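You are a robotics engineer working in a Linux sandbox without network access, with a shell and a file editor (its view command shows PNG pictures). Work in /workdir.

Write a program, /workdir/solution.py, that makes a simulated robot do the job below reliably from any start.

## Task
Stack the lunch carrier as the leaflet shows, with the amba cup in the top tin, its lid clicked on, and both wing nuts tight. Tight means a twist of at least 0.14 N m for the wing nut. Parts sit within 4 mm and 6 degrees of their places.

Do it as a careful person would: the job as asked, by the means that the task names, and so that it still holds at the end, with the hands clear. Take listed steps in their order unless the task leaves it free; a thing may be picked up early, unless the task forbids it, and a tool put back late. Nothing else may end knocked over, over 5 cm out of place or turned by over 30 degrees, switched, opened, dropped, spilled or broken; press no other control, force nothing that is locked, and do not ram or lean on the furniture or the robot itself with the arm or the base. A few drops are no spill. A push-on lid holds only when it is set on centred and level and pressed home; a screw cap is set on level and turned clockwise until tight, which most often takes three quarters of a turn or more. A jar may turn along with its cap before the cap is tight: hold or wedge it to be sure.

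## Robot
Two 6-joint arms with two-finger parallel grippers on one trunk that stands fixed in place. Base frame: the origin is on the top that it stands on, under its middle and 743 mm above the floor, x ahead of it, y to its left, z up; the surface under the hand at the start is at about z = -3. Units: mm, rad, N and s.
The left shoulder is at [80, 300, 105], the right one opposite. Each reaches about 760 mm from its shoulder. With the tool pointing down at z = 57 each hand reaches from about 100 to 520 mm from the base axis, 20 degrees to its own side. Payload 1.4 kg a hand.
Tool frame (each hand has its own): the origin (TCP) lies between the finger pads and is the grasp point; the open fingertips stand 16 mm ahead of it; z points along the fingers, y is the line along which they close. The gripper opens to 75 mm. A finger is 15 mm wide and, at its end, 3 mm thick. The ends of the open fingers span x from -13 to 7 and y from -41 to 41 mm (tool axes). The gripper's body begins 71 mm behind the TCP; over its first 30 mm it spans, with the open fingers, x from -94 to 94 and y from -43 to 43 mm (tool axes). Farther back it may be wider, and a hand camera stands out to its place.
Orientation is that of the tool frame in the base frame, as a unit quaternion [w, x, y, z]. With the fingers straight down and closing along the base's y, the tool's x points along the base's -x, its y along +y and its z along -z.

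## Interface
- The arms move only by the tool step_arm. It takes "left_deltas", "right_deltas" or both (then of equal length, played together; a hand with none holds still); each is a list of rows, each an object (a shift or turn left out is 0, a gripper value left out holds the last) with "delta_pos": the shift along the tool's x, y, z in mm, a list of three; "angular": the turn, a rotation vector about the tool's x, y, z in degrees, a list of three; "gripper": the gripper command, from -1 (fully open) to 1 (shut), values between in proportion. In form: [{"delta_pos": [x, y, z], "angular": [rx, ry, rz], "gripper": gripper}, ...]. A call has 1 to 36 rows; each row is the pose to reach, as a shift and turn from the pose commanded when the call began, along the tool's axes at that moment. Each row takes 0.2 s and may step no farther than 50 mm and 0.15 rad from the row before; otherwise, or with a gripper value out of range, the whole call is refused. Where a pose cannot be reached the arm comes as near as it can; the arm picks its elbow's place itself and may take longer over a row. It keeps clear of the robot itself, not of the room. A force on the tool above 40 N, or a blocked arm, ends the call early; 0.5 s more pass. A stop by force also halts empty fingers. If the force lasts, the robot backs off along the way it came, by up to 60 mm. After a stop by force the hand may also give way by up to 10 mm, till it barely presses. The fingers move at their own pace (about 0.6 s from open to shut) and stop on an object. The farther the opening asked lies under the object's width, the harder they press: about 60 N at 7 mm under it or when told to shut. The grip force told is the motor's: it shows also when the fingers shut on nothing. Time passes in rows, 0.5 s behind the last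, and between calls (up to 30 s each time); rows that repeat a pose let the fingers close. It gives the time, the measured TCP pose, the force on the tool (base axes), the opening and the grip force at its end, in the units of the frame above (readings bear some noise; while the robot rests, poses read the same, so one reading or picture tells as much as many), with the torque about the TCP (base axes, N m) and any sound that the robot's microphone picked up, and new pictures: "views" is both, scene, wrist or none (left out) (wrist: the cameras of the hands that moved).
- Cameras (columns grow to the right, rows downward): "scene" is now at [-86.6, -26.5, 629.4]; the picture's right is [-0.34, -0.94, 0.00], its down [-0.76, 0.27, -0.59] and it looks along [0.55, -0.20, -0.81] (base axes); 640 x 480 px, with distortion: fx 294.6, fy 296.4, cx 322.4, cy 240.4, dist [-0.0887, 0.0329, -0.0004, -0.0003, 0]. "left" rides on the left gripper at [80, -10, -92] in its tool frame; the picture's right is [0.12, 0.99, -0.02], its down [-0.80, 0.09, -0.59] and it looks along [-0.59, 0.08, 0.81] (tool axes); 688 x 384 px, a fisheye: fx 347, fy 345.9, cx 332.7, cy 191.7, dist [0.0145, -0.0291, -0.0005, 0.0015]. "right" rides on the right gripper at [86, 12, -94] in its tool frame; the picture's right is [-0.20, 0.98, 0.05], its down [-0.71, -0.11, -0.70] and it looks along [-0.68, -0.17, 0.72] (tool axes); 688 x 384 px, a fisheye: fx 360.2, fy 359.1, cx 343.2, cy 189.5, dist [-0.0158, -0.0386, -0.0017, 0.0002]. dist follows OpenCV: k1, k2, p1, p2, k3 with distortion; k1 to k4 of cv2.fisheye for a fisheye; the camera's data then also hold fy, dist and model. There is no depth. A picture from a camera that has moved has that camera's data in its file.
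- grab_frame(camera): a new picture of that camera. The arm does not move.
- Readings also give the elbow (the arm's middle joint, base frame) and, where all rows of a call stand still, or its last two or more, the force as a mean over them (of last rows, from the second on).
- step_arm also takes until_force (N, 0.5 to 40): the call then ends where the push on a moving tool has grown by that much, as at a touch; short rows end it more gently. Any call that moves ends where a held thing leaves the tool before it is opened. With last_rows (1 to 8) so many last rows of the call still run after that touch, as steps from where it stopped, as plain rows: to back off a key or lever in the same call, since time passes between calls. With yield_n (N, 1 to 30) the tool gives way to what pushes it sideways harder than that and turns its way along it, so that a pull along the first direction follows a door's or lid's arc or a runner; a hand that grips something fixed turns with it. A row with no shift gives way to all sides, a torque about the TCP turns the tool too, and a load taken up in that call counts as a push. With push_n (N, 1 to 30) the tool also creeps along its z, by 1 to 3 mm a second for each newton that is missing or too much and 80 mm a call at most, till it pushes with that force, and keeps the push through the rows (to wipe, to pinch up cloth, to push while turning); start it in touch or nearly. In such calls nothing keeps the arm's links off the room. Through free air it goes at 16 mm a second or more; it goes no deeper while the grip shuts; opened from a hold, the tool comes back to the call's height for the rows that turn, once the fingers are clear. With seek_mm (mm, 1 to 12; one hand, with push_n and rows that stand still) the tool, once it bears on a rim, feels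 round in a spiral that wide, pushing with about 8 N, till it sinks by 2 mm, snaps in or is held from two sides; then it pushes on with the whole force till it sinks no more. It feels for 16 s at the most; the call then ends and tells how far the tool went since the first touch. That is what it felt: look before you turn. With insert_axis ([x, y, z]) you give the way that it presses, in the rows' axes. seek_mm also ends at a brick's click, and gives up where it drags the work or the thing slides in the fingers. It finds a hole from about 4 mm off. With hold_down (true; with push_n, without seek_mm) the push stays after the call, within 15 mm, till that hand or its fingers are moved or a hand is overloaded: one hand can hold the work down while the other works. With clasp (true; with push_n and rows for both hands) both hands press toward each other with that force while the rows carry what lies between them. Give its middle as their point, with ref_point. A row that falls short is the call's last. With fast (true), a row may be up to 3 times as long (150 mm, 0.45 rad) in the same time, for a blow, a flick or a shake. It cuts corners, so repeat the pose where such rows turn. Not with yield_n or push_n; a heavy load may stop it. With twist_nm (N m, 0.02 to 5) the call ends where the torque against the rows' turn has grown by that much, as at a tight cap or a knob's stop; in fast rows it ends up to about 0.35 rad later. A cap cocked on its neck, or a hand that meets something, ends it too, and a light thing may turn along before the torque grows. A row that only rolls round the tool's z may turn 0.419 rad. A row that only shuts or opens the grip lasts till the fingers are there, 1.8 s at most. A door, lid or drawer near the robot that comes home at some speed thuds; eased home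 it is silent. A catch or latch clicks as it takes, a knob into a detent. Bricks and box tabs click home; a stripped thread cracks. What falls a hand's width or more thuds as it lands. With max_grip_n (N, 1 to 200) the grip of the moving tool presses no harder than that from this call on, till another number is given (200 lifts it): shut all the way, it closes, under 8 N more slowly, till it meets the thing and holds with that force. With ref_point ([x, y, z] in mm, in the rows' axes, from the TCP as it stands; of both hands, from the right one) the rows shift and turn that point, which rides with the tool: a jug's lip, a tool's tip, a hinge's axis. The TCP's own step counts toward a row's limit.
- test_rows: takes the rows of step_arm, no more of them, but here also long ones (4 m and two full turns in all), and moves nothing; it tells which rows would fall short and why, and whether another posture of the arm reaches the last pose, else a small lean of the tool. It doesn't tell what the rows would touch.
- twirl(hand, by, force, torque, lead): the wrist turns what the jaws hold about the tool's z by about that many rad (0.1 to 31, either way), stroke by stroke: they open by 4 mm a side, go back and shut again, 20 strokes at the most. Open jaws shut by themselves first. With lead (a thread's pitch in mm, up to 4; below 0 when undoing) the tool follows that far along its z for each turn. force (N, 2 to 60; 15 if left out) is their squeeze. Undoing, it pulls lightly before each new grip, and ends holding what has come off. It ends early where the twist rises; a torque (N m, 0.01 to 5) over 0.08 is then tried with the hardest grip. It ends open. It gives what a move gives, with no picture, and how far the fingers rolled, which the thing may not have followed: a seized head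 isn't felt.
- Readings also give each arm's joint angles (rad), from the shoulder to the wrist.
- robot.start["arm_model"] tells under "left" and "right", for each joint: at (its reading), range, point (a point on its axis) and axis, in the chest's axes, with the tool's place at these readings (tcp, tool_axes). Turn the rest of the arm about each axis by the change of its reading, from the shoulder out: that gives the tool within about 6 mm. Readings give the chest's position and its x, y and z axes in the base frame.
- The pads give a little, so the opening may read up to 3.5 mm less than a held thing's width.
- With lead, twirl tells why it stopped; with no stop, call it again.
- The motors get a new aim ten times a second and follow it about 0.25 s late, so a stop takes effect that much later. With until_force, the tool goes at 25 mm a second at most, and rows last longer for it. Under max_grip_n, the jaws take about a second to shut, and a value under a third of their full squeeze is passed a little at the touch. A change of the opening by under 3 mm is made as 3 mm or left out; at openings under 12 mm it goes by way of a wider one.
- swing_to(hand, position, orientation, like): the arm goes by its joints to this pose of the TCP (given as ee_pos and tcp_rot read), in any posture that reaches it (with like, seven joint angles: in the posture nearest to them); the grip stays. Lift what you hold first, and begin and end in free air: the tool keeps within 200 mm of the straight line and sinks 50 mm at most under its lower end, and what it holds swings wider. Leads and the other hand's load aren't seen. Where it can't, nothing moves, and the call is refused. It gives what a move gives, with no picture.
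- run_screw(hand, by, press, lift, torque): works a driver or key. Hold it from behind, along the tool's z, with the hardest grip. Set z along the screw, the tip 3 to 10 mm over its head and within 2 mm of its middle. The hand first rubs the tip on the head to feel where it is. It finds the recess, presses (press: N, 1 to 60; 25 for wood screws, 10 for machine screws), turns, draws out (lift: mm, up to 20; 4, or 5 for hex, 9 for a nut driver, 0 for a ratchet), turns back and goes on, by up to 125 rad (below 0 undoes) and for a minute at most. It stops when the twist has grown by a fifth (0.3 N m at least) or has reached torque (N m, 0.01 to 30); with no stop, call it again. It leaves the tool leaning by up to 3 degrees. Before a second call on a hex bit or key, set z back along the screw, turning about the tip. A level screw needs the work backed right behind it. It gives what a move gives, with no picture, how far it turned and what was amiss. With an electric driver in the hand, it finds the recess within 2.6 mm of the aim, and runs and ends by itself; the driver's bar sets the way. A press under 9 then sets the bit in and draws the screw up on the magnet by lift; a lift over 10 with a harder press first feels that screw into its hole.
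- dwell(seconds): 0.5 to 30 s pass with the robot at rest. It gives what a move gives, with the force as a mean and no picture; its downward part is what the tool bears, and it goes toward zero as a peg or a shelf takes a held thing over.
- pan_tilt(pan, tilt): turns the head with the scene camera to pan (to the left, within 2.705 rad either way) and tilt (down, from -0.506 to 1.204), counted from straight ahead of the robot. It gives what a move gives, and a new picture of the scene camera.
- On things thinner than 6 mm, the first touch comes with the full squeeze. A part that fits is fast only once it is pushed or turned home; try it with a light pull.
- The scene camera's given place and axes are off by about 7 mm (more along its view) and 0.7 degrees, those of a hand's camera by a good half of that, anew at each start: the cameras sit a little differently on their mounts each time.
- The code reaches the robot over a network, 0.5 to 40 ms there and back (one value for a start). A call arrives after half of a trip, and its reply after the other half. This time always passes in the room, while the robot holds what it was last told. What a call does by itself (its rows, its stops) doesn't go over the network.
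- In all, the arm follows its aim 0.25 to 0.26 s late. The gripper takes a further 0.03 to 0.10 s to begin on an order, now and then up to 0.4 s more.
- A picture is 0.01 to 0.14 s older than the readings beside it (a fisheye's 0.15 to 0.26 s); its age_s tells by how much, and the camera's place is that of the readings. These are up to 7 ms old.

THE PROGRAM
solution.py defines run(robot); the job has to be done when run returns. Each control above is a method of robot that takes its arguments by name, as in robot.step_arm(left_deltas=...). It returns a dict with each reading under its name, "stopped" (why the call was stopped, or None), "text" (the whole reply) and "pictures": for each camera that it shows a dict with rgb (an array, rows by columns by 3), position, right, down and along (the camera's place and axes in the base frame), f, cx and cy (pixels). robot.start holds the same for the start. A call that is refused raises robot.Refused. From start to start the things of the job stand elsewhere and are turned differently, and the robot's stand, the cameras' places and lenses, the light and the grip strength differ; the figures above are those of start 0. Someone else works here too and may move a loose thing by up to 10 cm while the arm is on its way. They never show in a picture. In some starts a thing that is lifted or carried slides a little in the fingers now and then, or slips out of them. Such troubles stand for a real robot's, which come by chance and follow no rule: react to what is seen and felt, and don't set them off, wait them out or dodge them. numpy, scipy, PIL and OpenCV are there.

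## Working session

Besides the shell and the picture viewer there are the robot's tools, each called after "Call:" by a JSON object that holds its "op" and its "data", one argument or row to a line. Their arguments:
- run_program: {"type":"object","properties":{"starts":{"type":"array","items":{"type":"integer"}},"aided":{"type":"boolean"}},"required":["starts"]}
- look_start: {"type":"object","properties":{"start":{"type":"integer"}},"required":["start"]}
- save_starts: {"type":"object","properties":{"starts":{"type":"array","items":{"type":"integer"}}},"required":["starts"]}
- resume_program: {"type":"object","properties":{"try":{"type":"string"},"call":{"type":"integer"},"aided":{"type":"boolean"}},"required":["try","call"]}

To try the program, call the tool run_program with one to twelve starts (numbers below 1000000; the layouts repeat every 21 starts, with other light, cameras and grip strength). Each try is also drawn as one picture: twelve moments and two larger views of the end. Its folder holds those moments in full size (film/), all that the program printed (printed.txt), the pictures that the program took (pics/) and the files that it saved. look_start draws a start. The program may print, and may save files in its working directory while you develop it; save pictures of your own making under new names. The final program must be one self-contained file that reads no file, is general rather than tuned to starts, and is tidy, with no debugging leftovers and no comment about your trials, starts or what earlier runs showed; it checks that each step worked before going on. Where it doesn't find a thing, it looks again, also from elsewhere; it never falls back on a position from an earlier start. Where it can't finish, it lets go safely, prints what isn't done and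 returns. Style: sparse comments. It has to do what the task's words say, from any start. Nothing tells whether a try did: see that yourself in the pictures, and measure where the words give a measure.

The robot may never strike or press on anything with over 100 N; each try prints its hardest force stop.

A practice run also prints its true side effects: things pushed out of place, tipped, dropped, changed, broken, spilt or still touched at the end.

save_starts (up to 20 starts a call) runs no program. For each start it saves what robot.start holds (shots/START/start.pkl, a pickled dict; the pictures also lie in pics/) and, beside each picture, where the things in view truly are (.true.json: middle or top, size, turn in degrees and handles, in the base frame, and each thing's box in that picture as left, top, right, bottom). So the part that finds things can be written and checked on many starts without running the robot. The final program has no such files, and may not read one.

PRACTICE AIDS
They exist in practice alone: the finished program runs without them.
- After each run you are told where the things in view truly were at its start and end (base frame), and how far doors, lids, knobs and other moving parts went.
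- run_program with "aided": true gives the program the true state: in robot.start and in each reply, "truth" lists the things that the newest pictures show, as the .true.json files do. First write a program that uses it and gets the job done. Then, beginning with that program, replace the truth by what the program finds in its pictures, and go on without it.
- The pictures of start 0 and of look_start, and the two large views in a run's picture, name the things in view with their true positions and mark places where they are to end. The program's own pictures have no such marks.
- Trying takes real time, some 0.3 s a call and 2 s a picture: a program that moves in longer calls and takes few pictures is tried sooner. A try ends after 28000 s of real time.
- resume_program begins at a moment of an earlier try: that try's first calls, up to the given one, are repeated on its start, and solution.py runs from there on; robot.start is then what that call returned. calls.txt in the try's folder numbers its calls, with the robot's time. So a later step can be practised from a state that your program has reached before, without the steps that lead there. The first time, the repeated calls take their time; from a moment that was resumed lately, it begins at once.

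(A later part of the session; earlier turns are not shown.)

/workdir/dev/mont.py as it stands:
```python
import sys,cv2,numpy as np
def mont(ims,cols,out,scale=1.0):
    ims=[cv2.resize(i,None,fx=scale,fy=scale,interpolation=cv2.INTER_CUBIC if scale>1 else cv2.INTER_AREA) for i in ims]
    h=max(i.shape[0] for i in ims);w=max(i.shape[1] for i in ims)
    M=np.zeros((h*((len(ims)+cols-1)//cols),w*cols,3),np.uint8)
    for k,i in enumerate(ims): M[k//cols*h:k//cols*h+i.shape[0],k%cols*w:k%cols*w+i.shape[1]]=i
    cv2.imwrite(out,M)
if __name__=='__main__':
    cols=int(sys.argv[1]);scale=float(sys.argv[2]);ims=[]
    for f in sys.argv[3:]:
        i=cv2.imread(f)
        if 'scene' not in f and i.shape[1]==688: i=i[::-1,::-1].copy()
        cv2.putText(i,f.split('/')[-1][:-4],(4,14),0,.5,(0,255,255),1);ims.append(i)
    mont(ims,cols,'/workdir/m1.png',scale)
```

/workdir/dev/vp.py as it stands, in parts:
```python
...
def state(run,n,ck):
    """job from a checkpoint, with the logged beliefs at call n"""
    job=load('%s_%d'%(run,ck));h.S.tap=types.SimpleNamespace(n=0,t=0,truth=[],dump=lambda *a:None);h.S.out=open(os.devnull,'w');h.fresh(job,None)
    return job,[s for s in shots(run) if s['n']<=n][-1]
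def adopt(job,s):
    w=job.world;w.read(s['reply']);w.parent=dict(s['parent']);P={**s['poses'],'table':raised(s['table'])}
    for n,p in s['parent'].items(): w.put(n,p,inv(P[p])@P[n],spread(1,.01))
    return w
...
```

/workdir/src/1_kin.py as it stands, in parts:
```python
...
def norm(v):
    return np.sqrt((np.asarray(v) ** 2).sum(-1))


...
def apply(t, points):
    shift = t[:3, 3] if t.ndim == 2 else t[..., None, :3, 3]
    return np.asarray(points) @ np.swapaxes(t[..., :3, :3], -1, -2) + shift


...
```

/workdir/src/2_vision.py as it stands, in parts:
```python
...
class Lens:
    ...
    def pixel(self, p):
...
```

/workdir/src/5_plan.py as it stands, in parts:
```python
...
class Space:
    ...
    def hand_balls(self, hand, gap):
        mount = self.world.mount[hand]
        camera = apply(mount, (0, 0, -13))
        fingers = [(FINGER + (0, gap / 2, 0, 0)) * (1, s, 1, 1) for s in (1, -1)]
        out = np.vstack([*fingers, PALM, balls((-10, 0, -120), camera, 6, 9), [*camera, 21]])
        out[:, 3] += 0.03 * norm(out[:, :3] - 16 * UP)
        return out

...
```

```bash
cd /workdir; cat src/9_job.py
```

```text
# The job

def awkwardness(site):
    """Under 4 where both hands can build the carrier and turn its nuts."""
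    off = (site[..., :2, 3] - SWEET_SPOT) / (35, 50)
    return (off ** 2).sum(-1) + (wrap(bearing(site[..., :3, 0]) - np.pi / 2, np.pi) / 0.3) ** 2


class Job(Handler):
    TIGHT = 0.25
    STROKE_GAP = 44

    def __init__(self, robot):
        super().__init__(robot)
        self.twists, self.steadying = {name: [] for name in NUTS}, None

    def upright(self, name):
        place = self.world.pose(name)
        return pose(place[:3, 3], rot(2, bearing(place[:3, 0])))

    def seat(self, name):
        return pose(np.array([SEATS[name].x, 0, SEATS[name].z]) * self.world.scale)

    def goal(self, name, above=0.0):
        return raised(above) @ self.upright(SEATS[name].base) @ self.seat(name)

    def entry(self, name):
        return (SEATS[name].entry - SEATS[name].z) * self.world.scale

    def hover(self, name):
        return self.entry(name) + (50 if name in ("cup", "lid") else 20)

    def seat_scores(self, name):
        return {hand: self.grip_scores(name, hand, self.goal(name), self.hover(name), True).max(-1) for hand in SIDE}

    def site_gap(self, name, sites):
        """From the part to the frame standing at these sites, as seen from above."""
        points = apply(inv(sites) @ self.world.pose(name), PARTS[name].shell * self.world.scale)
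        return PARTS["frame"].distance(points * (1, 1, 0)).min(-1)

    def crowding(self, site):
        """What lies on this site, or so near that no hand could take it from beside the growing stack."""
        world, names = self.world, []
        with world.supposing():
            world.lay("frame", site[:3, 3], bearing(site[:3, 0]), 1, 0.01)
            for name in ("block", *SEATS):
                if name in world.parent:
                    gap = self.site_gap(name, site)
                    if gap < (40 if name in NUTS else 10) or gap < 150 and name in SEATS and not self.at_hand(name, 18):
                        names.append(name)
                if name in SEATS:
                    world.put(name, SEATS[name].base, self.seat(name), spread(1, 0.01))
        return names

    def place_frame(self):
        """Have the frame stand between the arms, a rod toward each; make room there if need be."""
        world = self.world
        x, y, yaw = np.mgrid[270:381:22, -80:81:20, 1.12:2.1:0.225].reshape(3, -1)
        for _ in range(8):
            sites = pose(np.c_[x, y, np.full(len(x), world.table)], rot(2, yaw))
            gaps = {name: self.site_gap(name, sites) for name in world.parent if name != "frame"}
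            loose = [name for name in SEATS if name in gaps and self.at_hand(name, 18)]
            costs = awkwardness(sites) + sum(np.interp(gap, (19, 20, 80), (10, 1.5, 0)) * (1 if name in loose else 20)
                                             for name, gap in gaps.items())
            here, best = self.upright("frame"), costs.argmin()
            stays = awkwardness(here) < 4 and "block" not in self.crowding(here)
            in_the_way = self.crowding(here) if stays else [name for name in gaps if gaps[name][best] < 20]
            in_the_way = [name for name in in_the_way if name in loose]
            if in_the_way:
                self.fetch_away(in_the_way[0])
            elif stays:
                return
            else:
                sites, costs = (table[np.min(list(gaps.values()), 0) >= 20] for table in (sites, costs))
                stops = self.free_places("frame", (SWEET_SPOT + here[:2, 3]) / 2, 150)
                self.shift("frame", np.vstack([sites, stops]), np.r_[200 - 2 * costs, 100 - awkwardness(stops)])
                if self.rig.face(world.pose("frame")[:3, 3])["frame"] < 1:
                    raise Trouble("the frame is not to be seen")
        raise Trouble("the frame finds no place")

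    def fetch_away(self, name):
        self.persist(name, partial(self.stage, name, dict.fromkeys(SIDE, 0)))

    def guides(self, name):
        """The points of a part that have to meet the frame's."""
        if name in TINS + ("handle",):
            z = EAR_Z - EAR_HALF if name in TINS else 0
            return np.array([(ROD_X, 0, z), (-ROD_X, 0, z)]) * self.world.scale
        return np.zeros((1, 3))

    def offsets(self, name, place):
        guides = self.guides(name)
        return min((apply(self.world.pose(name), guides) - apply(place, ends) for ends in (guides, guides[::-1])),
                   key=np.linalg.norm)

    def sits(self, name):
        off = self.offsets(name, self.goal(name))
        level = self.world.pose(name)[2, 2] > np.cos(0.1)
        return level and norm(off[:, :2]).max() < 4 * len(off) and abs(off[:, 2].mean()) < 3.5

    def watch(self, hand, point, tools, elevation, sights=()):
        """Bring the other hand's camera to bear on the point while this hand passes through the tool poses."""
        helper, world = OTHER[hand], self.world
        postures = world.joints(hand, tools)
        postures = np.vstack([postures[joint_room(postures) > -0.1], world.q[hand]])
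        sights = [point - (tools[0] @ world.mount[hand])[:3, 3], *sights]
        with suppress(NoWay):
            self.rig.go_and_see(helper, point, 150, elevation, sights, postures)

    def study(self, name, hand, target, anew=False):
        """Look at the held part over its guides from two sides with the other hand, and leave that hand watching."""
        rig, world, entry, helper = self.rig, self.world, self.entry(name), OTHER[hand]
        low, high = (0.15, 0.55), (0.8, 1.2)
        sights = [target(0)[:3, 1]] * (len(self.guides(name)) - 1)
        world.doubt("frame", on_table(3, 0.03))
        world.doubt(name, spread(2, 0.04))
        for count, elevation in enumerate([high] if name in ("cup", "cap") else [low] * 4 if name in NUTS else [high, low]):
            tools = np.array([target(z) for z in (entry + 4, self.hover(name), entry / 2, 0)]) @ world.relative(hand, name)
            point = min(apply(target(entry + 9), self.guides(name)), key=lambda guide: norm(guide - arm_base(helper)))
            if anew or count and name in NUTS:
                sights.append(point - world.camera(helper)[:3, 3])
            self.watch(hand, point, tools, elevation, sights)
            if rig.look(helper)[name] > 0.8 and count:
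                break
        rig.look(hand)
        self.check_hold(name, hand)

    def align(self, name, hand, target):
        """Look and nudge until the held part's guides stand over their places; target gives the part's pose."""
        rig, world = self.rig, self.world
        centre = pose(self.guides(name).mean(0))
        tolerance = spread((0.5, 0.5, 1.5), (0.03, 0.03, 0.008 if len(self.guides(name)) > 1 else 0.2))
        for within in (*np.arange(0.8, 1.4, 0.05), 2, 3, 4):
            world.doubt(name, spread(0.15, 0.003))
            rig.look(hand, OTHER[hand])
            self.check_hold(name, hand)
            off = self.offsets(name, target())
            if norm(off[:, :2]).max() < within and np.abs(off[:, 2]).max() < within + 1.5:
                return
            rig.nudge(hand, step_between(world.pose(name) @ centre, target() @ centre),
                      (world.pose(name) @ centre)[:3, 3], tolerance)
        raise Trouble("the %s does not come over its place" % name)

    def present(self, name, hand):
        """Hold the part just over its guides, in view of both hands. Gives its pose at any height over the seat."""
        rig, world = self.rig, self.world
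        entry, start = self.entry(name), self.hover(name)
        spin = self.best_turn(name, hand, self.goal(name), GRIPS[name].seat_turns, (0, entry / 2, start))

        def target(above):
            return self.goal(name, above) @ spin

        for _ in range(3):
            rig.travel(hand, target(start) @ world.relative(hand, name))
            world.doubt("frame", on_table(3, 0.03))
            world.doubt(name, spread(2, 0.04))
            rig.look("scene", hand)
            self.check_hold(name, hand)
            if norm(self.offsets(name, target(start))).max() < 25:
                break
        self.study(name, hand, target)
        self.bring(name, hand, target(entry + 8), mm=6, learn=True)
        return target

    def entered(self, name, hand, target, depth):
        self.world.doubt("frame", spread((0.5, 0.5, 0.1), 0.004))
        self.world.doubt(name, spread(0.5, 0.02))
        self.rig.look(hand, OTHER[hand])
        off = self.offsets(name, target(self.entry(name)))
        return off[:, 2].max() < -depth and norm(off[:, :2]).max() < 2 + 2 * len(off)

    def feel_round(self, name, hand, place, radius):
        """Circle and twist a little while bearing lightly on the guides."""
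        time = np.arange(33)
        size = np.interp(time, (0, 4, 28, 32), (0.5, 1.5, radius, 0))
        twist = 0.015 * (len(self.guides(name)) - 1) * size * np.sin(0.8 * time)
        places = pose(rot(2, 0.52 * time)[..., 0] * size[:, None]) @ place @ spun(twist)
        self.rig.follow(hand, self.world.joints(hand, places @ self.world.relative(hand, name)))

    def engage(self, name, hand, target, attempt):
        """Try once to start the held part on its guides; tells whether it went on."""
        entry = self.entry(name)
        inside = max(entry - 7, -2) - min(attempt, 2)
        depth = 0 if name == "lid" else 1.5 if name in NUTS and attempt > 1 else 2.5
        entered = partial(self.entered, name, hand, target, depth)
        self.align(name, hand, partial(target, entry + 4))
        self.bring(name, hand, target(inside), mm=3)
        if not entered():
            self.feel_round(name, hand, target(inside), 2.8 + 1.5 * (attempt % 2))
        if name in NUTS and entered():
            self.study(name, hand, target)
        return entered()

    def insert(self, name, hand):
        rig, world = self.rig, self.world
        target, entry = self.present(name, hand), self.entry(name)
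        for attempt in range(7):
            if self.engage(name, hand, target, attempt):
                break
            self.bring(name, hand, target(entry + 8), mm=5)
            if attempt % 2:
                self.study(name, hand, target, anew=True)
        else:
            raise Trouble("the %s does not go on" % name)
        for height in [*np.arange(entry - 25, 8, -25), 4, -2]:
            if height < entry - 9:
                self.bring(name, hand, target(height), mm=6)
                world.doubt("frame", spread((1, 1, 0.1), (0.005, 0.005, 0.02)))
                world.doubt(name, spread(0.5, 0.02))
                rig.look(hand, OTHER[hand])
        self.release(name, hand, SEATS[name].base)
        world.settle("frame", 2, 0.02)
        if name in NUTS:
            world.thread(name)
        rig.withdraw(hand, UP)
        rig.look(hand, OTHER[hand])
        if rig.heard("thud"):
            raise Trouble("the %s fell" % name)

    def stack(self, name):
        world = self.world
        if world.parent[name] != SEATS[name].base or not self.sits(name):
            if name == "cap":
                self.clear_cap()
            hand = self.take(name, self.seat_scores(name))
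            self.rig.face(self.goal(name)[:3, 3])
            self.rig.sounds = ""
            self.insert(name, hand)
        if not self.sits(name):
            raise Trouble("the %s does not sit in its place" % name)

    def clear_cap(self):
        """Take away a nut that lies on the cap, or in the way to it."""
        world = self.world
        for nut in (nut for nut in NUTS if world.parent.get(nut) == "table"):
            if world.on_cap(apply(world.pose(nut), 8 * UP)) or world.gap_between(nut, "cap") < 60 and not self.at_hand("cap"):
                self.fetch_away(nut)

    def press_cap(self):
        """Press the middle of the cap with the fingertips, harder and harder until it snaps on."""
        rig, world = self.rig, self.world
        headings, leans = np.arange(24) * np.pi / 12, np.arange(0, 0.8, 0.08)[:, None]
        tips = pose(9.4 * world.scale * UP, aim(headings, leans)) @ pose((-4, 0, -16))
        place = world.pose("cap")[:3, 3]
        hand = min(SIDE, key=lambda hand: norm(world.pose(hand)[:3, 3] - place))
        clear = np.min([self.space.fits(hand, pose(place + lift * UP) @ tips, 0.15, gap=14, skip=("cap", "cup"))
                        for lift in (0, 25)], 0)
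        tip = tips[np.unravel_index((np.minimum(clear, 10) - 20 * leans).argmax(), clear.shape)]

        def target(above):
            return pose(world.pose("cap")[:3, 3] + above * UP) @ tip

        rig.jaws(hand, 14)
        rig.travel(hand, target(25), margin=8)
        rig.look(hand, OTHER[hand])
        self.close_in(hand, partial(target, 5), (hand, OTHER[hand]))
        rig.slide(hand, target(-2), 3)
        for force in (8, 14, 20, 26, 32):
            snapped = rig.heard("snap", "click")
            rig.push(hand, -force * UP)
            if snapped:
                break
        rig.follow(hand, world.q[hand][None])
        rig.withdraw(hand, UP)
        world.doubt("cap", spread(2, 0.05))
        rig.look(hand, OTHER[hand])

    def close_cup(self):
        self.stack("cap")
        self.press_cap()
        if not self.rig.heard("snap", "click"):
            raise Trouble("the cap has not clicked on")

    def strokes(self, name, hand):
        """Grips on a nut by lean and by heading in steps of five degrees, and how far each can be turned."""
        headings, leans = -np.arange(72) * np.pi / 36, np.arange(0.4, 0.9, 0.08)[:, None]
        grips = pose(13 * self.world.scale * UP, aim(headings, leans)) @ raised(-9)
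        tools = self.upright(name) @ grips
        clear = self.space.fits(hand, tools, 0.07, gap=self.STROKE_GAP, skip=(name,)) > 1
        clear &= joint_room(self.world.joints(hand, raised(16) @ tools)) > 0.02
        return grips, np.cumprod([np.roll(clear, -i, 1) for i in range(25)], 0)[1:].sum(0) * np.pi / 36

    def steady(self, name):
        """Hold the carrier by an ear across from the nut, so that it cannot turn along. Tells the free hand."""
        rig, world = self.rig, self.world
        rig.park_both()
        hand = nearer_hand((world.pose("frame") - world.pose(name))[:3, 3])
        grips = spun(np.pi * (SEATS[name].x < 0)) @ EAR_GRIP.tools(world.scale)[:, 0]
        gap = EAR_GRIP.width + EAR_GRIP.spare
        clear = np.min([self.space.fits(hand, self.upright("frame") @ grips @ raised(-back), gap=gap) for back in (0, 45)], 0)
        grip = grips[(np.minimum(clear, 3) - EAR_GRIP.cost - self.space.rng.random(len(grips))).argmax()]

        def target(back):
            return self.upright("frame") @ grip @ raised(-back)

        rig.travel(hand, target(45), gap)
        self.watch(hand, target(-10)[:3, 3], np.array([target(0)]), (0.3, 0.9))
        for back in (22, 10):
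            world.doubt("frame", on_table(2, 0.03))
            rig.look(*SIDE)
            rig.slide(hand, target(back))
        self.close_in(hand, partial(target, 0), SIDE)
        self.steadying = hand
        if not 2 < rig.jaws(hand, 0, max_grip_n=EAR_GRIP.force) < EAR_GRIP.width + 5:
            raise Trouble("the fingers missed the carrier's ear")
        world.doubt("frame", on_table(2, 0.03))
        rig.look(*SIDE)
        rig.go_and_see(OTHER[hand], apply(world.pose(name), 10 * UP), 160, (0.4, 0.8))
        world.doubt(name, spread((0, 0, 1), (0, 0, 0.3)))
        rig.look(OTHER[hand])
        return OTHER[hand]

    def let_go(self):
        hand, self.steadying = self.steadying, None
        if hand:
            self.rig.jaws(hand, EAR_GRIP.width + EAR_GRIP.spare)
            self.rig.withdraw(hand, -self.world.pose(hand)[:3, 2])
            self.world.settle("frame", 3, 0.04)

    def wind(self, name, hand, axis, angle):
        """Turn the gripped nut clockwise, in steps that shorten as the twist grows. Tells whether it came tight."""
        rig, world, twists = self.rig, self.world, self.twists[name]
        start, done, high = inv(axis) @ world.pose(hand), 0.0, 0
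        while done < angle - 0.02 or high:
            limit = self.TIGHT + np.clip(np.median([0.09, *twists]), 0.06, 0.14)
            step = np.clip((limit - max([0, *twists[-2:]])) / 0.6, 0.06, 0.45)
            step = min(step, max(angle - done, 0.04))
            tools = axis @ spun(-np.linspace(done, done + step, int(step / 0.1) + 2)[1:]) @ start
            twists.append(rig.follow(hand, world.joints(hand, tools), rest=3)[hand + "_moment"][2])
            done, high = done + step, (high + 1) * (twists[-1] > limit)
            if high == 2:
                return True
        return False

    def stroke(self, name, hand):
        """Grip the nut across its wings or its hub and turn it on. Tells whether it came tight."""
        rig, world = self.rig, self.world
        grips, sweeps = (table[:, ::18] for table in self.strokes(name, hand))
        best = np.unravel_index((sweeps - 0.02 * np.arange(len(sweeps))[:, None]).argmax(), sweeps.shape)
        if sweeps[best] < 0.15:
            raise Trouble("no room to turn the %s" % name)
        start = raised(16) @ self.upright(name) @ grips[best]
        rig.travel(hand, start, self.STROKE_GAP, margin=5 if norm((start - world.pose(hand))[:3, 3]) < 25 else 15)
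        rig.look(hand)
        self.close_in(hand, lambda: self.upright(name) @ grips[best], (hand,))
        axis = self.upright(name)
        try:
            if rig.jaws(hand, 0, max_grip_n=200) < 7:
                world.doubt(name, spread((0, 0, 1), (0, 0, 0.5)))
                raise Trouble("the fingers missed the %s" % name)
            world.attach(name, hand, spread(1.5, 0.1))
            return self.wind(name, hand, axis, sweeps[best])
        finally:
            world.thread(name)
            rig.follow(hand, world.q[hand][None])
            rig.jaws(hand, self.STROKE_GAP)
            rig.withdraw(hand, UP, 16)
            world.doubt("frame", spread((2, 2, 0.3), (0.008, 0.008, 0.03)))
            rig.look(*SIDE)

    def tighten(self, name):
        """Run the nut down until two fresh grips in a row find it tight, on the handle."""
        if self.world.parent[name] != "frame":
            self.twists[name] = []
            self.stack(name)
        hand, tight = self.steady(name), 0
        for _ in range(45):
            tight = (tight + 1) * self.stroke(name, hand)
            if tight >= 2 and self.world.relative(name, "handle")[2, 3] < 7.5 + tight / 2:
                return self.let_go()
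        raise Trouble("the %s does not come tight" % name)

    def recover(self):
        """After trouble: find out what became of a held part, and clear the hands."""
        rig, world = self.rig, self.world
        self.let_go()
        for hand in SIDE:
            name = world.held(hand)
            off = norm((world.pose(name) - self.goal(name))[:2, 3]) if name in SEATS else np.inf
            if name and self.holds(name, hand):
                if off < 40:
                    rig.withdraw(hand, UP, (self.goal(name, self.entry(name) + 20) - world.pose(name))[2, 3])
                rig.park(OTHER[hand])
                self.put_aside(name, hand)
            elif name:
                if off < 8:
                    world.put(name, SEATS[name].base, self.seat(name), spread(3, (0.05, 0.05, 0.5)))
                else:
                    world.settle(name, 30, 0.5)
                rig.jaws(hand, self.opening(name) - 4)
                rig.withdraw(hand, -world.pose(hand)[:3, 2] if name == "frame" else UP)
        rig.park_both()
        self.sweep()

    def locate(self, name, trouble):
        """Make sure where the part is, before a step and after trouble with it."""
        world = self.world
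        if name in world.parent and world.parent[name] != "table":
            if not trouble or self.twists.get(name):
                return
            world.doubt(name, spread(2, 0.05))
            if any(self.inspect(self.goal(name, 15)[:3, 3], far, (0.6, 1.1))[name] > 0.8 for far in (160, 220)):
                return
        elif name in world.parent and not isinstance(trouble, Lost):
            self.rig.face(world.pose(name)[:3, 3])
            if name in SMALL:
                self.confirm(name)
            return
        self.search(name)

    def persist(self, name, action):
        """Do a step, starting it over from a fresh look where it goes wrong."""
        trouble, self.failed = None, []
        for _ in range(8):
            try:
                if trouble:
                    self.recover()
                self.locate(name, trouble)
                for _ in range(20):
                    with suppress(Barred):
                        return action()
                return action()
            except Trouble as error:
                trouble = error
        raise trouble

    def steps(self):
        yield "standing the frame within reach", "frame", self.place_frame
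        for name in SEATS:
            yield "fitting the " + name, name, self.close_cup if name == "cap" else partial(self.stack, name)
            if name in NUTS:
                yield "tightening the " + name, name, partial(self.tighten, name)


def run(robot):
    job = Job(robot)
    steps = list(job.steps())
    try:
        job.survey()
        while steps:
            job.persist(*steps[0][1:])
            steps.pop(0)
    except Trouble as trouble:
        print("Stopped: %s. Not done: %s." % (trouble, ", ".join(step[0] for step in steps)))
    with suppress(Trouble):
        job.recover()
```

```bash
cd /workdir/dev; cat ed.py replay.py vp.py paint.py; cat fakes.sh; cat build.py
```

```text
import glob
def F(k): return glob.glob('/workdir/src/%s_*.py'%k)[0] if isinstance(k,int) else '/workdir/dev/'+k
def sub(k,a,b,n=1):
    s=open(F(k)).read();assert a in s,(k,a);assert n!=1 or s.count(a)==1,('many',a);open(F(k),'w').write(s.replace(a,b))
def between(k,a,b,new):
    s=open(F(k)).read();i=s.index(a);j=s.index(b,i+1) if b else len(s);open(F(k),'w').write(s[:i]+new+s[j:])
"""Re-runs the filter over a logged run. replay(run, until, oracle) yields (n, world, event)."""
from logs import *
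import h,types,hashlib
from h import S
TAG=hashlib.md5(WEIGHTS.encode()).hexdigest()[:6]
class Cache:
    def __init__(s,run):
        s.f='/tmp/data/det/%s_%s.pkl'%(os.path.basename(path(run))[:-4],TAG);s.d=pickle.load(open(s.f,'rb')) if os.path.exists(s.f) else {};s.D=Detector();s.new=0
    def get(s,n,cam,pic):
        if n not in s.d: s.d[n]=s.D(dec(pic)['rgb'],cam!='scene').astype(np.float32);s.new+=1
        return s.d[n].astype(float)
    def save(s):
        if s.new: pickle.dump(s.d,open(s.f,'wb'));s.new=0
def replay(run,until=1e9,oracle=0,out=os.devnull):
    tap=S.tap=types.SimpleNamespace(n=-1,t=0,truth=[],dump=lambda *a:None);S.out=open(out,'w');S.oracle=oracle;C=Cache(run);S.inner=0
    try:
        for e in events(run):
            if e[0]=='call':
                if tap.n>=until: break
                tap.n+=1;r=e[3];tap.t=r.get('t',0)
                if r['pictures']: tap.truth=r.get('truth') or []
                if tap.n==0:
                    job=Job(types.SimpleNamespace(start={**r,'pictures':{c:dec(p) for c,p in r['pictures'].items()}}));w=job.world
                    w.detect=lambda *a:C.get(tap.n,e[1],r['pictures'][e[1]])
            elif e[0]=='op':
                try: getattr(w,e[1])(*((r,) if e[1]=='read' else e[2]))
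                except KeyError: pass
            elif e[0]=='see':
                seen=w.see(e[1],r['pictures'][e[1]])
                P=e[2]['poses'];d=lambda a,b:min(norm((w.pose(a)-P[b])[:3,3]),60) if a in w.parent and b in P else 60
                if d(*NUTS)+d(*NUTS[::-1])<sum(d(n,n) for n in NUTS)-20:
                    a,b=NUTS;i=np.arange(len(w.x));i[w.slot[a]],i[w.slot[b]]=i[w.slot[b]].copy(),i[w.slot[a]].copy();w.x=w.x[i];w.cov=w.cov[i][:,i]
                    for D in('parent','local'): setattr(w,D,{{a:b,b:a}.get(k,k):v for k,v in getattr(w,D).items()})
                if tap.n in(4,14): job.space.find_board();job.space.widen()
                yield tap.n,job,e,seen
    finally: C.save()
def at(run,n,oracle=1):
    for _,job,_,_ in replay(run,n,oracle): pass
    return job
from logs import *
import h,types,time
def state(run,n,ck):
    """job from a checkpoint, with the logged beliefs at call n"""
    job=load('%s_%d'%(run,ck));h.S.tap=types.SimpleNamespace(n=0,t=0,truth=[],dump=lambda *a:None);h.S.out=open(os.devnull,'w');h.fresh(job,None)
    return job,[s for s in shots(run) if s['n']<=n][-1]
def adopt(job,s):
    w=job.world;w.read(s['reply']);w.parent=dict(s['parent']);P={**s['poses'],'table':raised(s['table'])}
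    for n,p in s['parent'].items(): w.put(n,p,inv(P[p])@P[n],spread(1,.01))
    return w
if __name__=='__main__':
    job,s=state('036.199',431,404);w=adopt(job,s);sp=job.space
    tools=np.array([raised(z-25)@w.pose('right') for z in(10,25,3,0)]);post=np.vstack([w.joints('right',tools),w.q['right']])
    pt=np.array([270.8,56.8,164.6]);t=time.time()
    V=sp.viewpoints('left',pt,150,(.8,1.2),[np.array([69.5,102.4,-58.1])],post);print(len(V),time.time()-t,w.q['left'])
    for v in V[:40:3]:
        q=w.joints('left',v);t=time.time()
        try: r=len(sp.route('left',q,OPEN))
        except NoWay as e: r=e
        print(v[:3,3].round(),(v@w.mount['left'])[:3,3].round(),q,sp.clearance('left',q[None],OPEN),r,'%.1f'%(time.time()-t))
from logs import *
from h import NAMES
out=[]
for f in sorted(glob.glob('/tmp/data/logs/0[23]*.pkl')):
    run=os.path.basename(f)[:-4].replace('_start','.')
    if int(run[:3])<27 or run[:3]=='035': continue
    for s in shots(run):
        if s['n']>450: break
        rgb=None
        for n in TINS:
            if s['parent'].get(n)!='table' or s['seen'][n]<1: continue
            T=s['poses'][n];eye=s['camera'][:3,3]
            pick=s['cam']!='scene' and norm((s['poses'][s['cam']]-T)[:3,3])<130
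            if not pick and s['n']>20: continue
            c=[t for t in s['truth'] or [] if NAMES.get(t['name']) in TINS and norm(T[:2,3]-t['centre'][:2])<25]
            if not c: continue
            if rgb is None: p=dec(s['pic']);rgb=p['rgb'];L=Lens(p)
            w=eye-T[:3,3]
            P=T[:3,3]+(rot(2,bearing(w)+np.linspace(-.8,.8,15))[...,0]*TIN_RADIUS+np.linspace(8,28,5)[:,None,None]*UP).reshape(-1,3)*s['scale']
            P=apply(inv(s['camera']),P);P=P[L.shows(P,2)]
            if len(P)<20: out.append((run,s['n'],pick,NAMES[c[0]['name']],0,None,None));continue
            u=L.pixel(P).round().astype(int)
            out.append((run,s['n'],pick,NAMES[c[0]['name']],(w[2]-18)/norm(w),rgb[u[:,1],u[:,0]],rgb.reshape(-1,3).mean(0)))
pickle.dump(out,open('/tmp/data/paint.pkl','wb'))
#!/bin/bash
cd /workdir/dev; echo "${@:-$(seq 0 20)}" | tr ' ' '\n' | timeout 570 xargs -P2 -n1 python3 fake.py 2>&1 | sort -n | cut -c1-200
"""build.py NET LEVELS -> dev/sol.py (all modules + weights)"""
import sys,glob,lzma,base64,os,numpy as np
sys.path.insert(0,'/workdir/dev')
def blob(name,levels):
    from train import quantise,views
    flat=np.load('/workdir/nets/%s.npy'%name);W=views(flat);b=b''
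    for nm,(q,st) in quantise(flat,levels).items(): b+=np.array(q.shape,'<u2').tobytes()+st.astype('<f2').tobytes()+W[nm][-1].astype('<f2').tobytes()+q.astype(np.int8).tobytes()
    t=base64.b85encode(lzma.compress(b,filters=[dict(id=lzma.FILTER_LZMA2,preset=9,lc=0,lp=0,pb=0)])).decode()
    open('/workdir/dev/weights.txt','w').write('\n'.join(t[i:i+120] for i in range(0,len(t),120)))
if len(sys.argv)>2: blob(sys.argv[1],float(sys.argv[2]))
s='\n'.join(open(f).read() for f in sorted(glob.glob('/workdir/src/*.py')))+'\n# The detector\'s layers: rounded weights, packed with lzma and written in base 85\nWEIGHTS = """\n'+open('/workdir/dev/weights.txt').read()+'\n"""\n'
open('/workdir/dev/sol.py','w').write(s);print(len(s))
```

```bash
cd /workdir/dev; cat h.py e8.py; cat troubles.sh brief.sh st.sh
```

```text
"""Dev harness: taps the robot, traces the job, compares with the truth."""
import os;os.environ['OPENBLAS_NUM_THREADS']='1'
import sys,pickle,time,functools,traceback,types
import sol
from sol import *
np.set_printoptions(precision=1,suppress=True,linewidth=190)
NAMES={'red stew tin':'red','green dolma tin':'green','blue rice tin':'blue','cream salad tin':'cream','carrier frame':'frame','steel carrier lid':'lid','carrier handle':'handle','amba cup':'cup','yellow cup lid':'cap','wing nut':'nut','peg block':'block','lunch carrier leaflet':'board'}
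MID={'frame':110.35,'lid':15,'handle':25.5,'cup':13.5,'cap':4.7,'nut':9.2,'second nut':9.2,'block':16,**dict.fromkeys(TINS,23)}
class S: trouble=0;oracle=0;inner=0;tap=None;job=None;depth=0;out=None;t0=time.time()
def log(*a):
    if S.out is None: S.out=open('trace.txt','w')
    print('%4d %6.1f'%(S.tap.n,S.tap.t),'.'*S.depth+' '.join(map(str,a)).replace('\n',''),file=S.out,flush=True)
class Tap:
    def __init__(s,robot):
        s.r=robot;s.start=robot.start;s.Refused=robot.Refused;s.n=0;s.t=0;s.truth=[];s.all={};S.tap=s;s.run=os.path.basename(os.getcwd())
        os.makedirs('/tmp/data/logs',exist_ok=True);s.f=open('/tmp/data/logs/%s.pkl'%s.run,'wb');s.take('start',{},robot.start)
    def dump(s,*e): pickle.dump(e,s.f);s.f.flush()
    def take(s,name,kw,r):
        import cv2
        s.t=r.get('t',s.t)
        if r.get('pictures'):
            s.truth=r.get('truth') or [];s.all.update({NAMES[t['name']]:t for t in s.truth if t['name'] in NAMES})
        e=dict(r);e['pictures']={c:{**p,'rgb':cv2.imencode('.png',p['rgb'],[cv2.IMWRITE_PNG_COMPRESSION,1])[1]} for c,p in (r.get('pictures') or {}).items()}
        s.dump('call',name,kw,e);return r
    def __getattr__(s,name):
        def f(**kw):
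            s.n+=1
            if s.n>int(open("/tmp/data/LIMIT").read()) or os.path.exists('/tmp/data/STOP'): raise SystemError('call limit')
            try: r=getattr(s.r,name)(**kw)
            except s.Refused as e: log('REFUSED',name,e);raise
            s.take(name,kw,r)
            extra=[l for l in r['text'].split('\n') if l and not l.startswith(('t:','left_','right_','chest','head','pics/','picture','left joints allow','right joints allow'))] if name!='grab_frame' else []
            if r.get('stopped') or extra: log('!',name,r.get('stopped') or '',' | '.join(extra)[:260])
            return r
        return f
def err(world,name):
    c=[t for t in S.tap.truth if NAMES.get(t['name'])==name.split()[-1]]
    if not c or name not in world.parent: return None
    T=world.pose(name);p=apply(T,MID[name]*world.scale*UP);t=min(c,key=lambda t:norm(p-t['centre']))
    return np.r_[p-t['centre'],0 if name in('cup','cap','lid') else wrap(np.degrees(bearing(T[:3,0]))-t['yaw'],180)]
def errs(world,names=None): return ' '.join('%s%s'%(n,err(world,n)) for n in names or world.parent if err(world,n) is not None)
def true(name):
    return [(t['centre'],t['yaw'],t['tilt']) for t in S.tap.truth if NAMES.get(t['name'])==name.split()[-1]]
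def short(a):
    if isinstance(a,np.ndarray):
        if a.shape==(4,4): return 'T%s/%d'%(a[:3,3].round(),np.degrees(bearing(a[:3,0])))
        return str(a) if a.size<=6 else 'A%s'%(a.shape,)
    if isinstance(a,dict): return '{}'
    if isinstance(a,(tuple,list)): return '('+','.join(map(short,a))+')'
    return '%.3g'%a if isinstance(a,float) else 'fn' if callable(a) else str(a)[:40]
def traced(cls,name):
    f=getattr(cls,name)
    @functools.wraps(f)
    def g(self,*a,**k):
        log(name,*map(short,a),*['%s=%s'%(x,short(v)) for x,v in k.items()]);S.depth+=1
        try: r=f(self,*a,**k)
        except Trouble as e:
            if not hasattr(e,'told'): e.told=1;S.trouble+=not isinstance(e,NoWay);log('TROUBLE',e)
            raise
        finally: S.depth-=1
        if r is not None and not isinstance(r,dict): log(' ->',short(r))
        return r
    setattr(cls,name,g)
DESIGN={'frame':(156,120,220.7),'red':(157,112,46),'handle':(157,96,51),'lid':(112,112,30),'block':(110,44,22)}
def oracle(w,truth):
    rows=[];nuts=[t for t in truth if t['name']=='wing nut'];pairs=[(NAMES[t['name']],t) for t in truth if NAMES.get(t['name']) in PARTS and t['name']!='wing nut']
    d=lambda n,t:norm(apply(w.pose(n),9*UP)-t['centre']) if n in w.parent else 60
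    if len(nuts)==2: pairs+=min([list(zip(NUTS,o)) for o in(nuts,nuts[::-1])],key=lambda z:sum(d(*a) for a in z))
    elif nuts: pairs+=[min([(n,nuts[0]) for n in NUTS],key=lambda a:d(*a))]
    for n,t in pairs:
        y=np.radians(t['yaw'])
        if n not in w.parent or w.parent[n]=='table' and(norm(apply(w.pose(n),MID[n]*w.scale*UP)-t['centre'])>20 or n not in('cup','cap','lid') and abs(wrap(bearing(w.pose(n)[:3,0])-y,2*np.pi if n in NUTS else np.pi))>.3):
            w.lay(n,t['centre'],y,5,.1)
            if t['foot_top_z'][0]>w.table+5 or n=='block': w.doubt(n,spread((0,0,10),0))
    def f(x):
        o=[]
        for n,t in pairs:
            T=w.pose(n,x);k=x[:,w.slot['scale']];o+=[T[:,:3,3]+T[:,:3,2]*MID[n]*k-t['centre']]
            if n not in('cup','cap','lid'): o+=[wrap(np.degrees(bearing(T[:,:3,0]))-t['yaw'],180)[:,None]]
            if n in DESIGN: o+=[(k*DESIGN[n]-t['size']).mean(-1,keepdims=True)]
            if t['tilt']==0: o+=[np.degrees(T[:,:2,2])]
        return np.hstack(o)
    if not pairs: return
    for it in range(2):
        e=f(np.vstack([w.x,w.x+1e-5*np.eye(len(w.x))]));J=((e[1:]-e[0])/1e-5).T;x0=w.x.copy()
        for j,e0 in zip(J,e[0]):
            r=e0+j@(w.x-x0);Pj=w.cov@j;v=j@Pj
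            if v>.12 or abs(r)>.65: w.x=w.x-Pj*r/(v+.1);w.cov=w.cov-np.outer(Pj,Pj)/(v+.1)
        bad=[n for n,t in pairs if np.abs(err(w,n)).max()>1.1]
        if not bad or it: break
        for n in bad: w.doubt(n,spread(1.5,.02))
_see=World.see
def see(self,camera,picture,*a,**k):
    S.inner+=1
    if S.oracle: oracle(self,S.tap.truth)
    r=_see(self,camera,picture,*a,**k);S.inner-=1
    S.tap.dump('see',camera,dict(camera=self.camera(camera),poses={n:self.pose(n) for n in [*self.parent,*SIDE]},parent=dict(self.parent),scale=self.scale,table=self.table,seen=r))
    focus=[n for n in self.parent if n in getattr(S,'focus',()) or self.parent[n] in SIDE]
    log('see',camera,' '.join('%s:%.1f'%(n[:5],v) for n,v in r.items() if v>.2),'|',errs(self,focus) if focus else '')
    if S.oracle: r={n:max(v,1.6*(err(self,n) is not None)) for n,v in r.items()}
    return r
World.see=see
def op(name):
    f=getattr(World,name)
    def g(self,*a):
        if S.tap and not S.inner: S.tap.dump('op',name,() if name=='read' else a)
        if S.tap and S.inner==1 and not S.oracle and name in('doubt','lay') and sys._getframe(1).f_code.co_name in('reconsider','discover'): log('JUMP',a[0],a[1][:2] if name=='lay' else '')
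        S.inner+=1
        try: return f(self,*a)
        finally: S.inner-=1
    setattr(World,name,g)
for n in 'read attach thread settle doubt doubt_height forget lay put'.split(): op(n)
_sup=World.supposing
@contextmanager
def supposing(self):
    S.inner+=1
    with _sup(self): yield
    S.inner-=1
World.supposing=supposing
QUIET={'site_gap','hidden','look_at_load','hover','rise','misgivings','at_hand','crowding','approach','seat','holds','check_hold','lift_for','take_scores','strokes','heard','site_worth','park','park_both','upright','entry','seat_scores','opening','upright_frame','goal','guides','offsets','grip_scores','nearest_turn','note','sag','send','follow','past_slack','look','bring'}
for cls in (Job,Rig):
    for c in cls.__mro__[:-1]:
        for n,f in list(vars(c).items()):
            if isinstance(f,types.FunctionType) and n not in QUIET and not n.startswith('_'): traced(c,n)
def checkpoint(job):
    os.makedirs('/tmp/data/ckpt',exist_ok=True);r,d=job.rig.robot,job.world.detect;job.rig.robot=job.world.detect=None
    pickle.dump(job,open('/tmp/data/ckpt/%s_%d.pkl'%(S.tap.run.replace('_start','.'),S.tap.n),'wb'));job.rig.robot,job.world.detect=r,d;log('CHECKPOINT')
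def fresh(job,tap):
    class R: start=pickle.load(open('/workdir/shots/0/start.pkl','rb'))
    new=Job(R)
    for a,b in((job,new),(job.rig,new.rig),(job.space,new.space),(job.world,new.world)):
        for k,v in vars(b).items(): vars(a).setdefault(k,v)
    job.space.widen()
def begin(robot,resume=None):
    tap=Tap(robot)
    if resume:
        job=pickle.load(open('/tmp/data/ckpt/%s.pkl'%resume,'rb'));job.rig.robot=tap;job.world.detect=Detector();fresh(job,tap);tap.n=int(resume.split('_')[1]);tap.dump('n',tap.n);tap.dump('cmd',job.rig.command)
    else: job=Job(tap)
    S.job=job;return job
def guarded(f):
    def run(robot):
        try: f(robot)
        except Exception: print(*[l for l in traceback.format_exc().split("\n") if l and not l.startswith("    ")][-4:],sep="\n")
        print('calls',S.tap.n,'cpu %.0f real %.0f'%(time.process_time(),time.time()-S.t0))
    return run
from h import *
flag=lambda n:os.path.exists('/tmp/data/'+n)
def extra(job,hand):
    with job.world.supposing(): job.rig.look(hand)
def collecting():
    study,pick=Job.study,Handler.pick;U=np.random.default_rng().uniform;done={}
    def more(s,name,hand,target):
        done[name]=done.get(name,0)+1;e=s.entry(name);eyes=[]
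        for _ in range((5 if name in NUTS else 1 if name in('cup','cap','lid') else 2)*(done[name]<2+(name in NUTS))):
            tools=np.array([target(z) for z in(e+4,s.hover(name))])@s.world.relative(hand,name);el=U(.1,.5 if name in NUTS else 1.1)
            p=min(apply(target(e+9),s.guides(name)),key=lambda g:norm(g-arm_base(OTHER[hand])));s.watch(hand,p,tools,(el,el+.15),eyes[-1:]);extra(s,OTHER[hand]);eyes.append(p-s.world.camera(OTHER[hand])[:3,3])
        return study(s,name,hand,target)
    def round_about(s,name,hand,grip):
        if name in SMALL and (name,) not in done:
            done[name,]=1;s.rig.park(OTHER[hand]);sights=[]
            for _ in range(6 if name in NUTS else 3):
                el=U(.5,1.3);p=s.world.pose(name)[:3,3]
                with suppress(NoWay): s.rig.go_and_see(hand,p,U(120,230),(el,el+.15),sights[-2:]);extra(s,hand);sights.append(p-s.world.camera(hand)[:3,3])
        return pick(s,name,hand,grip)
    Job.study,Handler.pick=more,round_about
@guarded
def run(robot):
    S.oracle=flag('ORACLE');job=begin(robot);w=job.world;quick=flag('QUICK')
    if flag('COLLECT'): collecting()
    job.survey();print('survey%d'%S.tap.n,*set(PARTS)-set(w.parent),end=' ')
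    for text,name,action in job.steps():
        if quick and 'tight' in text: continue
        S.focus=(name,'frame');S.trouble=0;job.persist(name,action);checkpoint(job);log('DONE',text,true(name),true('frame'));print('%s%d%s'%(name[:2],S.tap.n,'!'*S.trouble),end=' ')
    job.recover()
#!/bin/bash
for d in /workdir/runs/$(printf %03d $1)_start*; do echo -n "${d##*start}: "; grep -a TROUBLE $d/trace.txt | sed -E 's/^ *([0-9]+) +[0-9.]+ \.*TROUBLE/\1/; s/stopped in row [0-9]+ \([a-z ]+\): //; s/; the commanded.*//; s/ the / /g; s/lies? otherwise than expected/moved/' | cut -c1-50 | head -${2:-8} | tr '\n' ';'; echo; done
#!/bin/bash
W=${W:-110} /workdir/dev/tr.sh "$@" | grep -av "every row is\|reaches\|let_go\|persist\|locate\|slide\|nudge\|gaze\|\.see \|sweep\|best_turn\|-> [TAf]\|free_places\|CHECKP\|close_in\|withdraw\|face \|\.jaws\|/-\?137 rest" | sed -E 's/^([0-9]+) ?\.*/\1 /; s/ A\([0-9, ]*\)//g; s/ fn//; s/ \{\}//' | tr '\n' ';'; echo
#!/bin/bash
# st.sh run from to : compact trace with errors
W=400 /workdir/dev/tr.sh "$@" | grep -av "every row is\|reaches\|let_go\|persist\|-> True\|-> fn\|CHECKP" | sed -E 's/(see [a-z]+).*\|/\1/; s/ \[[0-9. ]* 0 0 0 ?\]$//; s/^([0-9]+)\.*/\1 /; s/ learn=True//; s/(nudge [a-z]+ \[[^]]*\]).*/\1/; s/ left/ L/; s/ right/ R/' | cut -c1-${W:-90} | tr '\n' ';'; echo
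```

```bash
cd /workdir/dev; python3 - <<'EOF'
from vp import *
job,s=state('036.199',431,404);w=adopt(job,s);sp=job.space
for hand in SIDE:
    B=sp.hand_balls(hand,OPEN)[:2*len(FINGER)];c=apply(inv(w.mount[hand]),B[:,:3])
    print(hand)
    for a in(-.4,-.32,-.2,-.08,0):
        o=[]
        for b in(-.45,-.3,-.15,0,.15,.3,.45):
            d=(rot(0,a)@rot(1,b)).T@UP
            o.append((np.arccos(c@d/norm(c))-np.arcsin(B[:,3]/norm(c))).min())
        print(a,(100*np.array(o)).round(),w.lens[hand].pixel((rot(0,a)).T@UP))
EOF
cat vp3.py; cat logs.py; tail -3 /tmp/data/label36.log
```

```text
left
-0.4 [25. 20. 24. 30. 19. 15. 21.] [325.4  53.6]
-0.32 [19. 12. 17. 27. 14.  7. 16.] [325.4  82.9]
-0.2 [12.  0. 12. 25. 11. -2. 10.] [325.4 126.8]
-0.08 [ 6. -1. 10. 24. 12. -1.  4.] [325.4 170.8]
0 [ 1. -1.  9. 24. 13. -2. -0.] [325.4 200.1]
right
-0.4 [36. 33. 35. 43. 39. 37. 41.] [343.1  46.4]
-0.32 [29. 25. 28. 37. 31. 29. 34.] [343.1  75.1]
-0.2 [19. 13. 18. 31. 20. 17. 24.] [343.1 118. ]
-0.08 [13.  1. 12. 26. 12.  6. 17.] [343.1 160.8]
0 [ 8. -1. 12. 23.  9.  0. 13.] [343.1 189.2]
from logs import *
from mont import mont
D=Detector();o=[];tot=[]
C=[CLASSES.index(c) for c in('nut','hub','wing','tip')];col=[(0,0,255),(255,0,255),(0,255,255),(0,255,0)]
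for run in sys.argv[1:]:
    last=None
    for s in shots(run):
        if s['cam']=='scene': continue
        h=OTHER[s['cam']];n=next((n for n in NUTS if s['parent'].get(n)==h),None)
        if not n or s['poses'][n][2,3]<180: continue
        eye=s['camera'][:3,3]
        if last is not None and norm(eye-last)<8 or norm(eye-s['poses'][n][:3,3])>420: continue
        last=eye;p=dec(s['pic']);L=Lens(p);F=D(p['rgb'],True);c=L.pixel(apply(inv(s['camera'])@s['poses'][n],0*UP))
        im=cv2.resize(cv2.getRectSubPix(p['rgb'][...,::-1].copy(),(100,100),tuple(map(float,c))),None,fx=2,fy=2,interpolation=cv2.INTER_CUBIC);im=(255*(im/255)**.75).astype(np.uint8);t=0
        for f in F:
            if f[0] in C and norm(f[1:3]-c)<50: cv2.circle(im,tuple(((f[1:3]-c)*2+99.5).round().astype(int).tolist()),int(f[3]*5),col[C.index(f[0])],1);t+=f[3]
        im=im[::-1,::-1].copy();cv2.putText(im,'%s %d %.1f'%(run[4:],s['n'],s['seen'][n]),(2,12),0,.4,(0,255,255));o.append(im);tot.append(t)
print(len(o),np.mean(tot));mont(o[:35],7,'/workdir/m1.png')
import os;os.environ['OPENBLAS_NUM_THREADS']='1'
import pickle,glob,cv2,sys
from sol import *
np.set_printoptions(precision=2,suppress=True,linewidth=190)
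def path(run):
    a=str(run).split('.');return sorted(glob.glob('/tmp/data/logs/%03d_start%s.pkl'%(int(a[0]),a[1] if len(a)>1 else '*')))[0]
def events(run):
    f=open(path(run),'rb')
    while True:
        try: yield pickle.load(f)
        except Exception: return
def dec(p): return {**p,'rgb':cv2.imdecode(p['rgb'],1)}
def shots(run):
    n=-1;out=[];last=None
    for e in events(run):
        if e[0]=='n': n=e[1]
        if e[0]=='call':
            n+=1;r=e[3]
            if 'left_ee_pos' in r: last=r
        if e[0]=='see': out.append(dict(n=n,cam=e[1],pic=r['pictures'][e[1]],truth=r.get('truth'),reply=last,**e[2]))
    return out
def load(name):
    return pickle.load(open('/tmp/data/ckpt/%s.pkl'%name,'rb'))
def moves(run):
    cmd={};out=[]
    for e in events(run):
        if e[0]=='cmd': cmd=dict(e[1])
        if e[0]!='call' or 'left_ee_pos' not in e[3]: continue
        _,name,kw,r=e
        if name=='swing_to': cmd[kw['hand']]=pose(kw['position'],Rotation.from_quat(np.roll(kw['orientation'],-1)).as_matrix())
        for h in SIDE:
            if kw.get(h+'_deltas') and h in cmd:
                row=kw[h+'_deltas'][-1];q=read_joints(h,r);cmd[h]=cmd[h]@pose(row['delta_pos'],turn(np.radians(row['angular'])))
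                if r['stopped']: cmd[h]=fk(h,q);continue
                tau=jacobian(h,q,fk(h,q)[:3,3]).T@np.r_[np.multiply(r[h+'_contact_force'],1e-3),r[h+'_moment']]
                out.append(dict(hand=h,q=q,qc=ik(h,cmd[h]),tau=tau,r=r))
    return out
036.209 459 kept 271 bad 8
036.203 460 kept 290 bad 7
036.207 544 kept 330 bad 22
```

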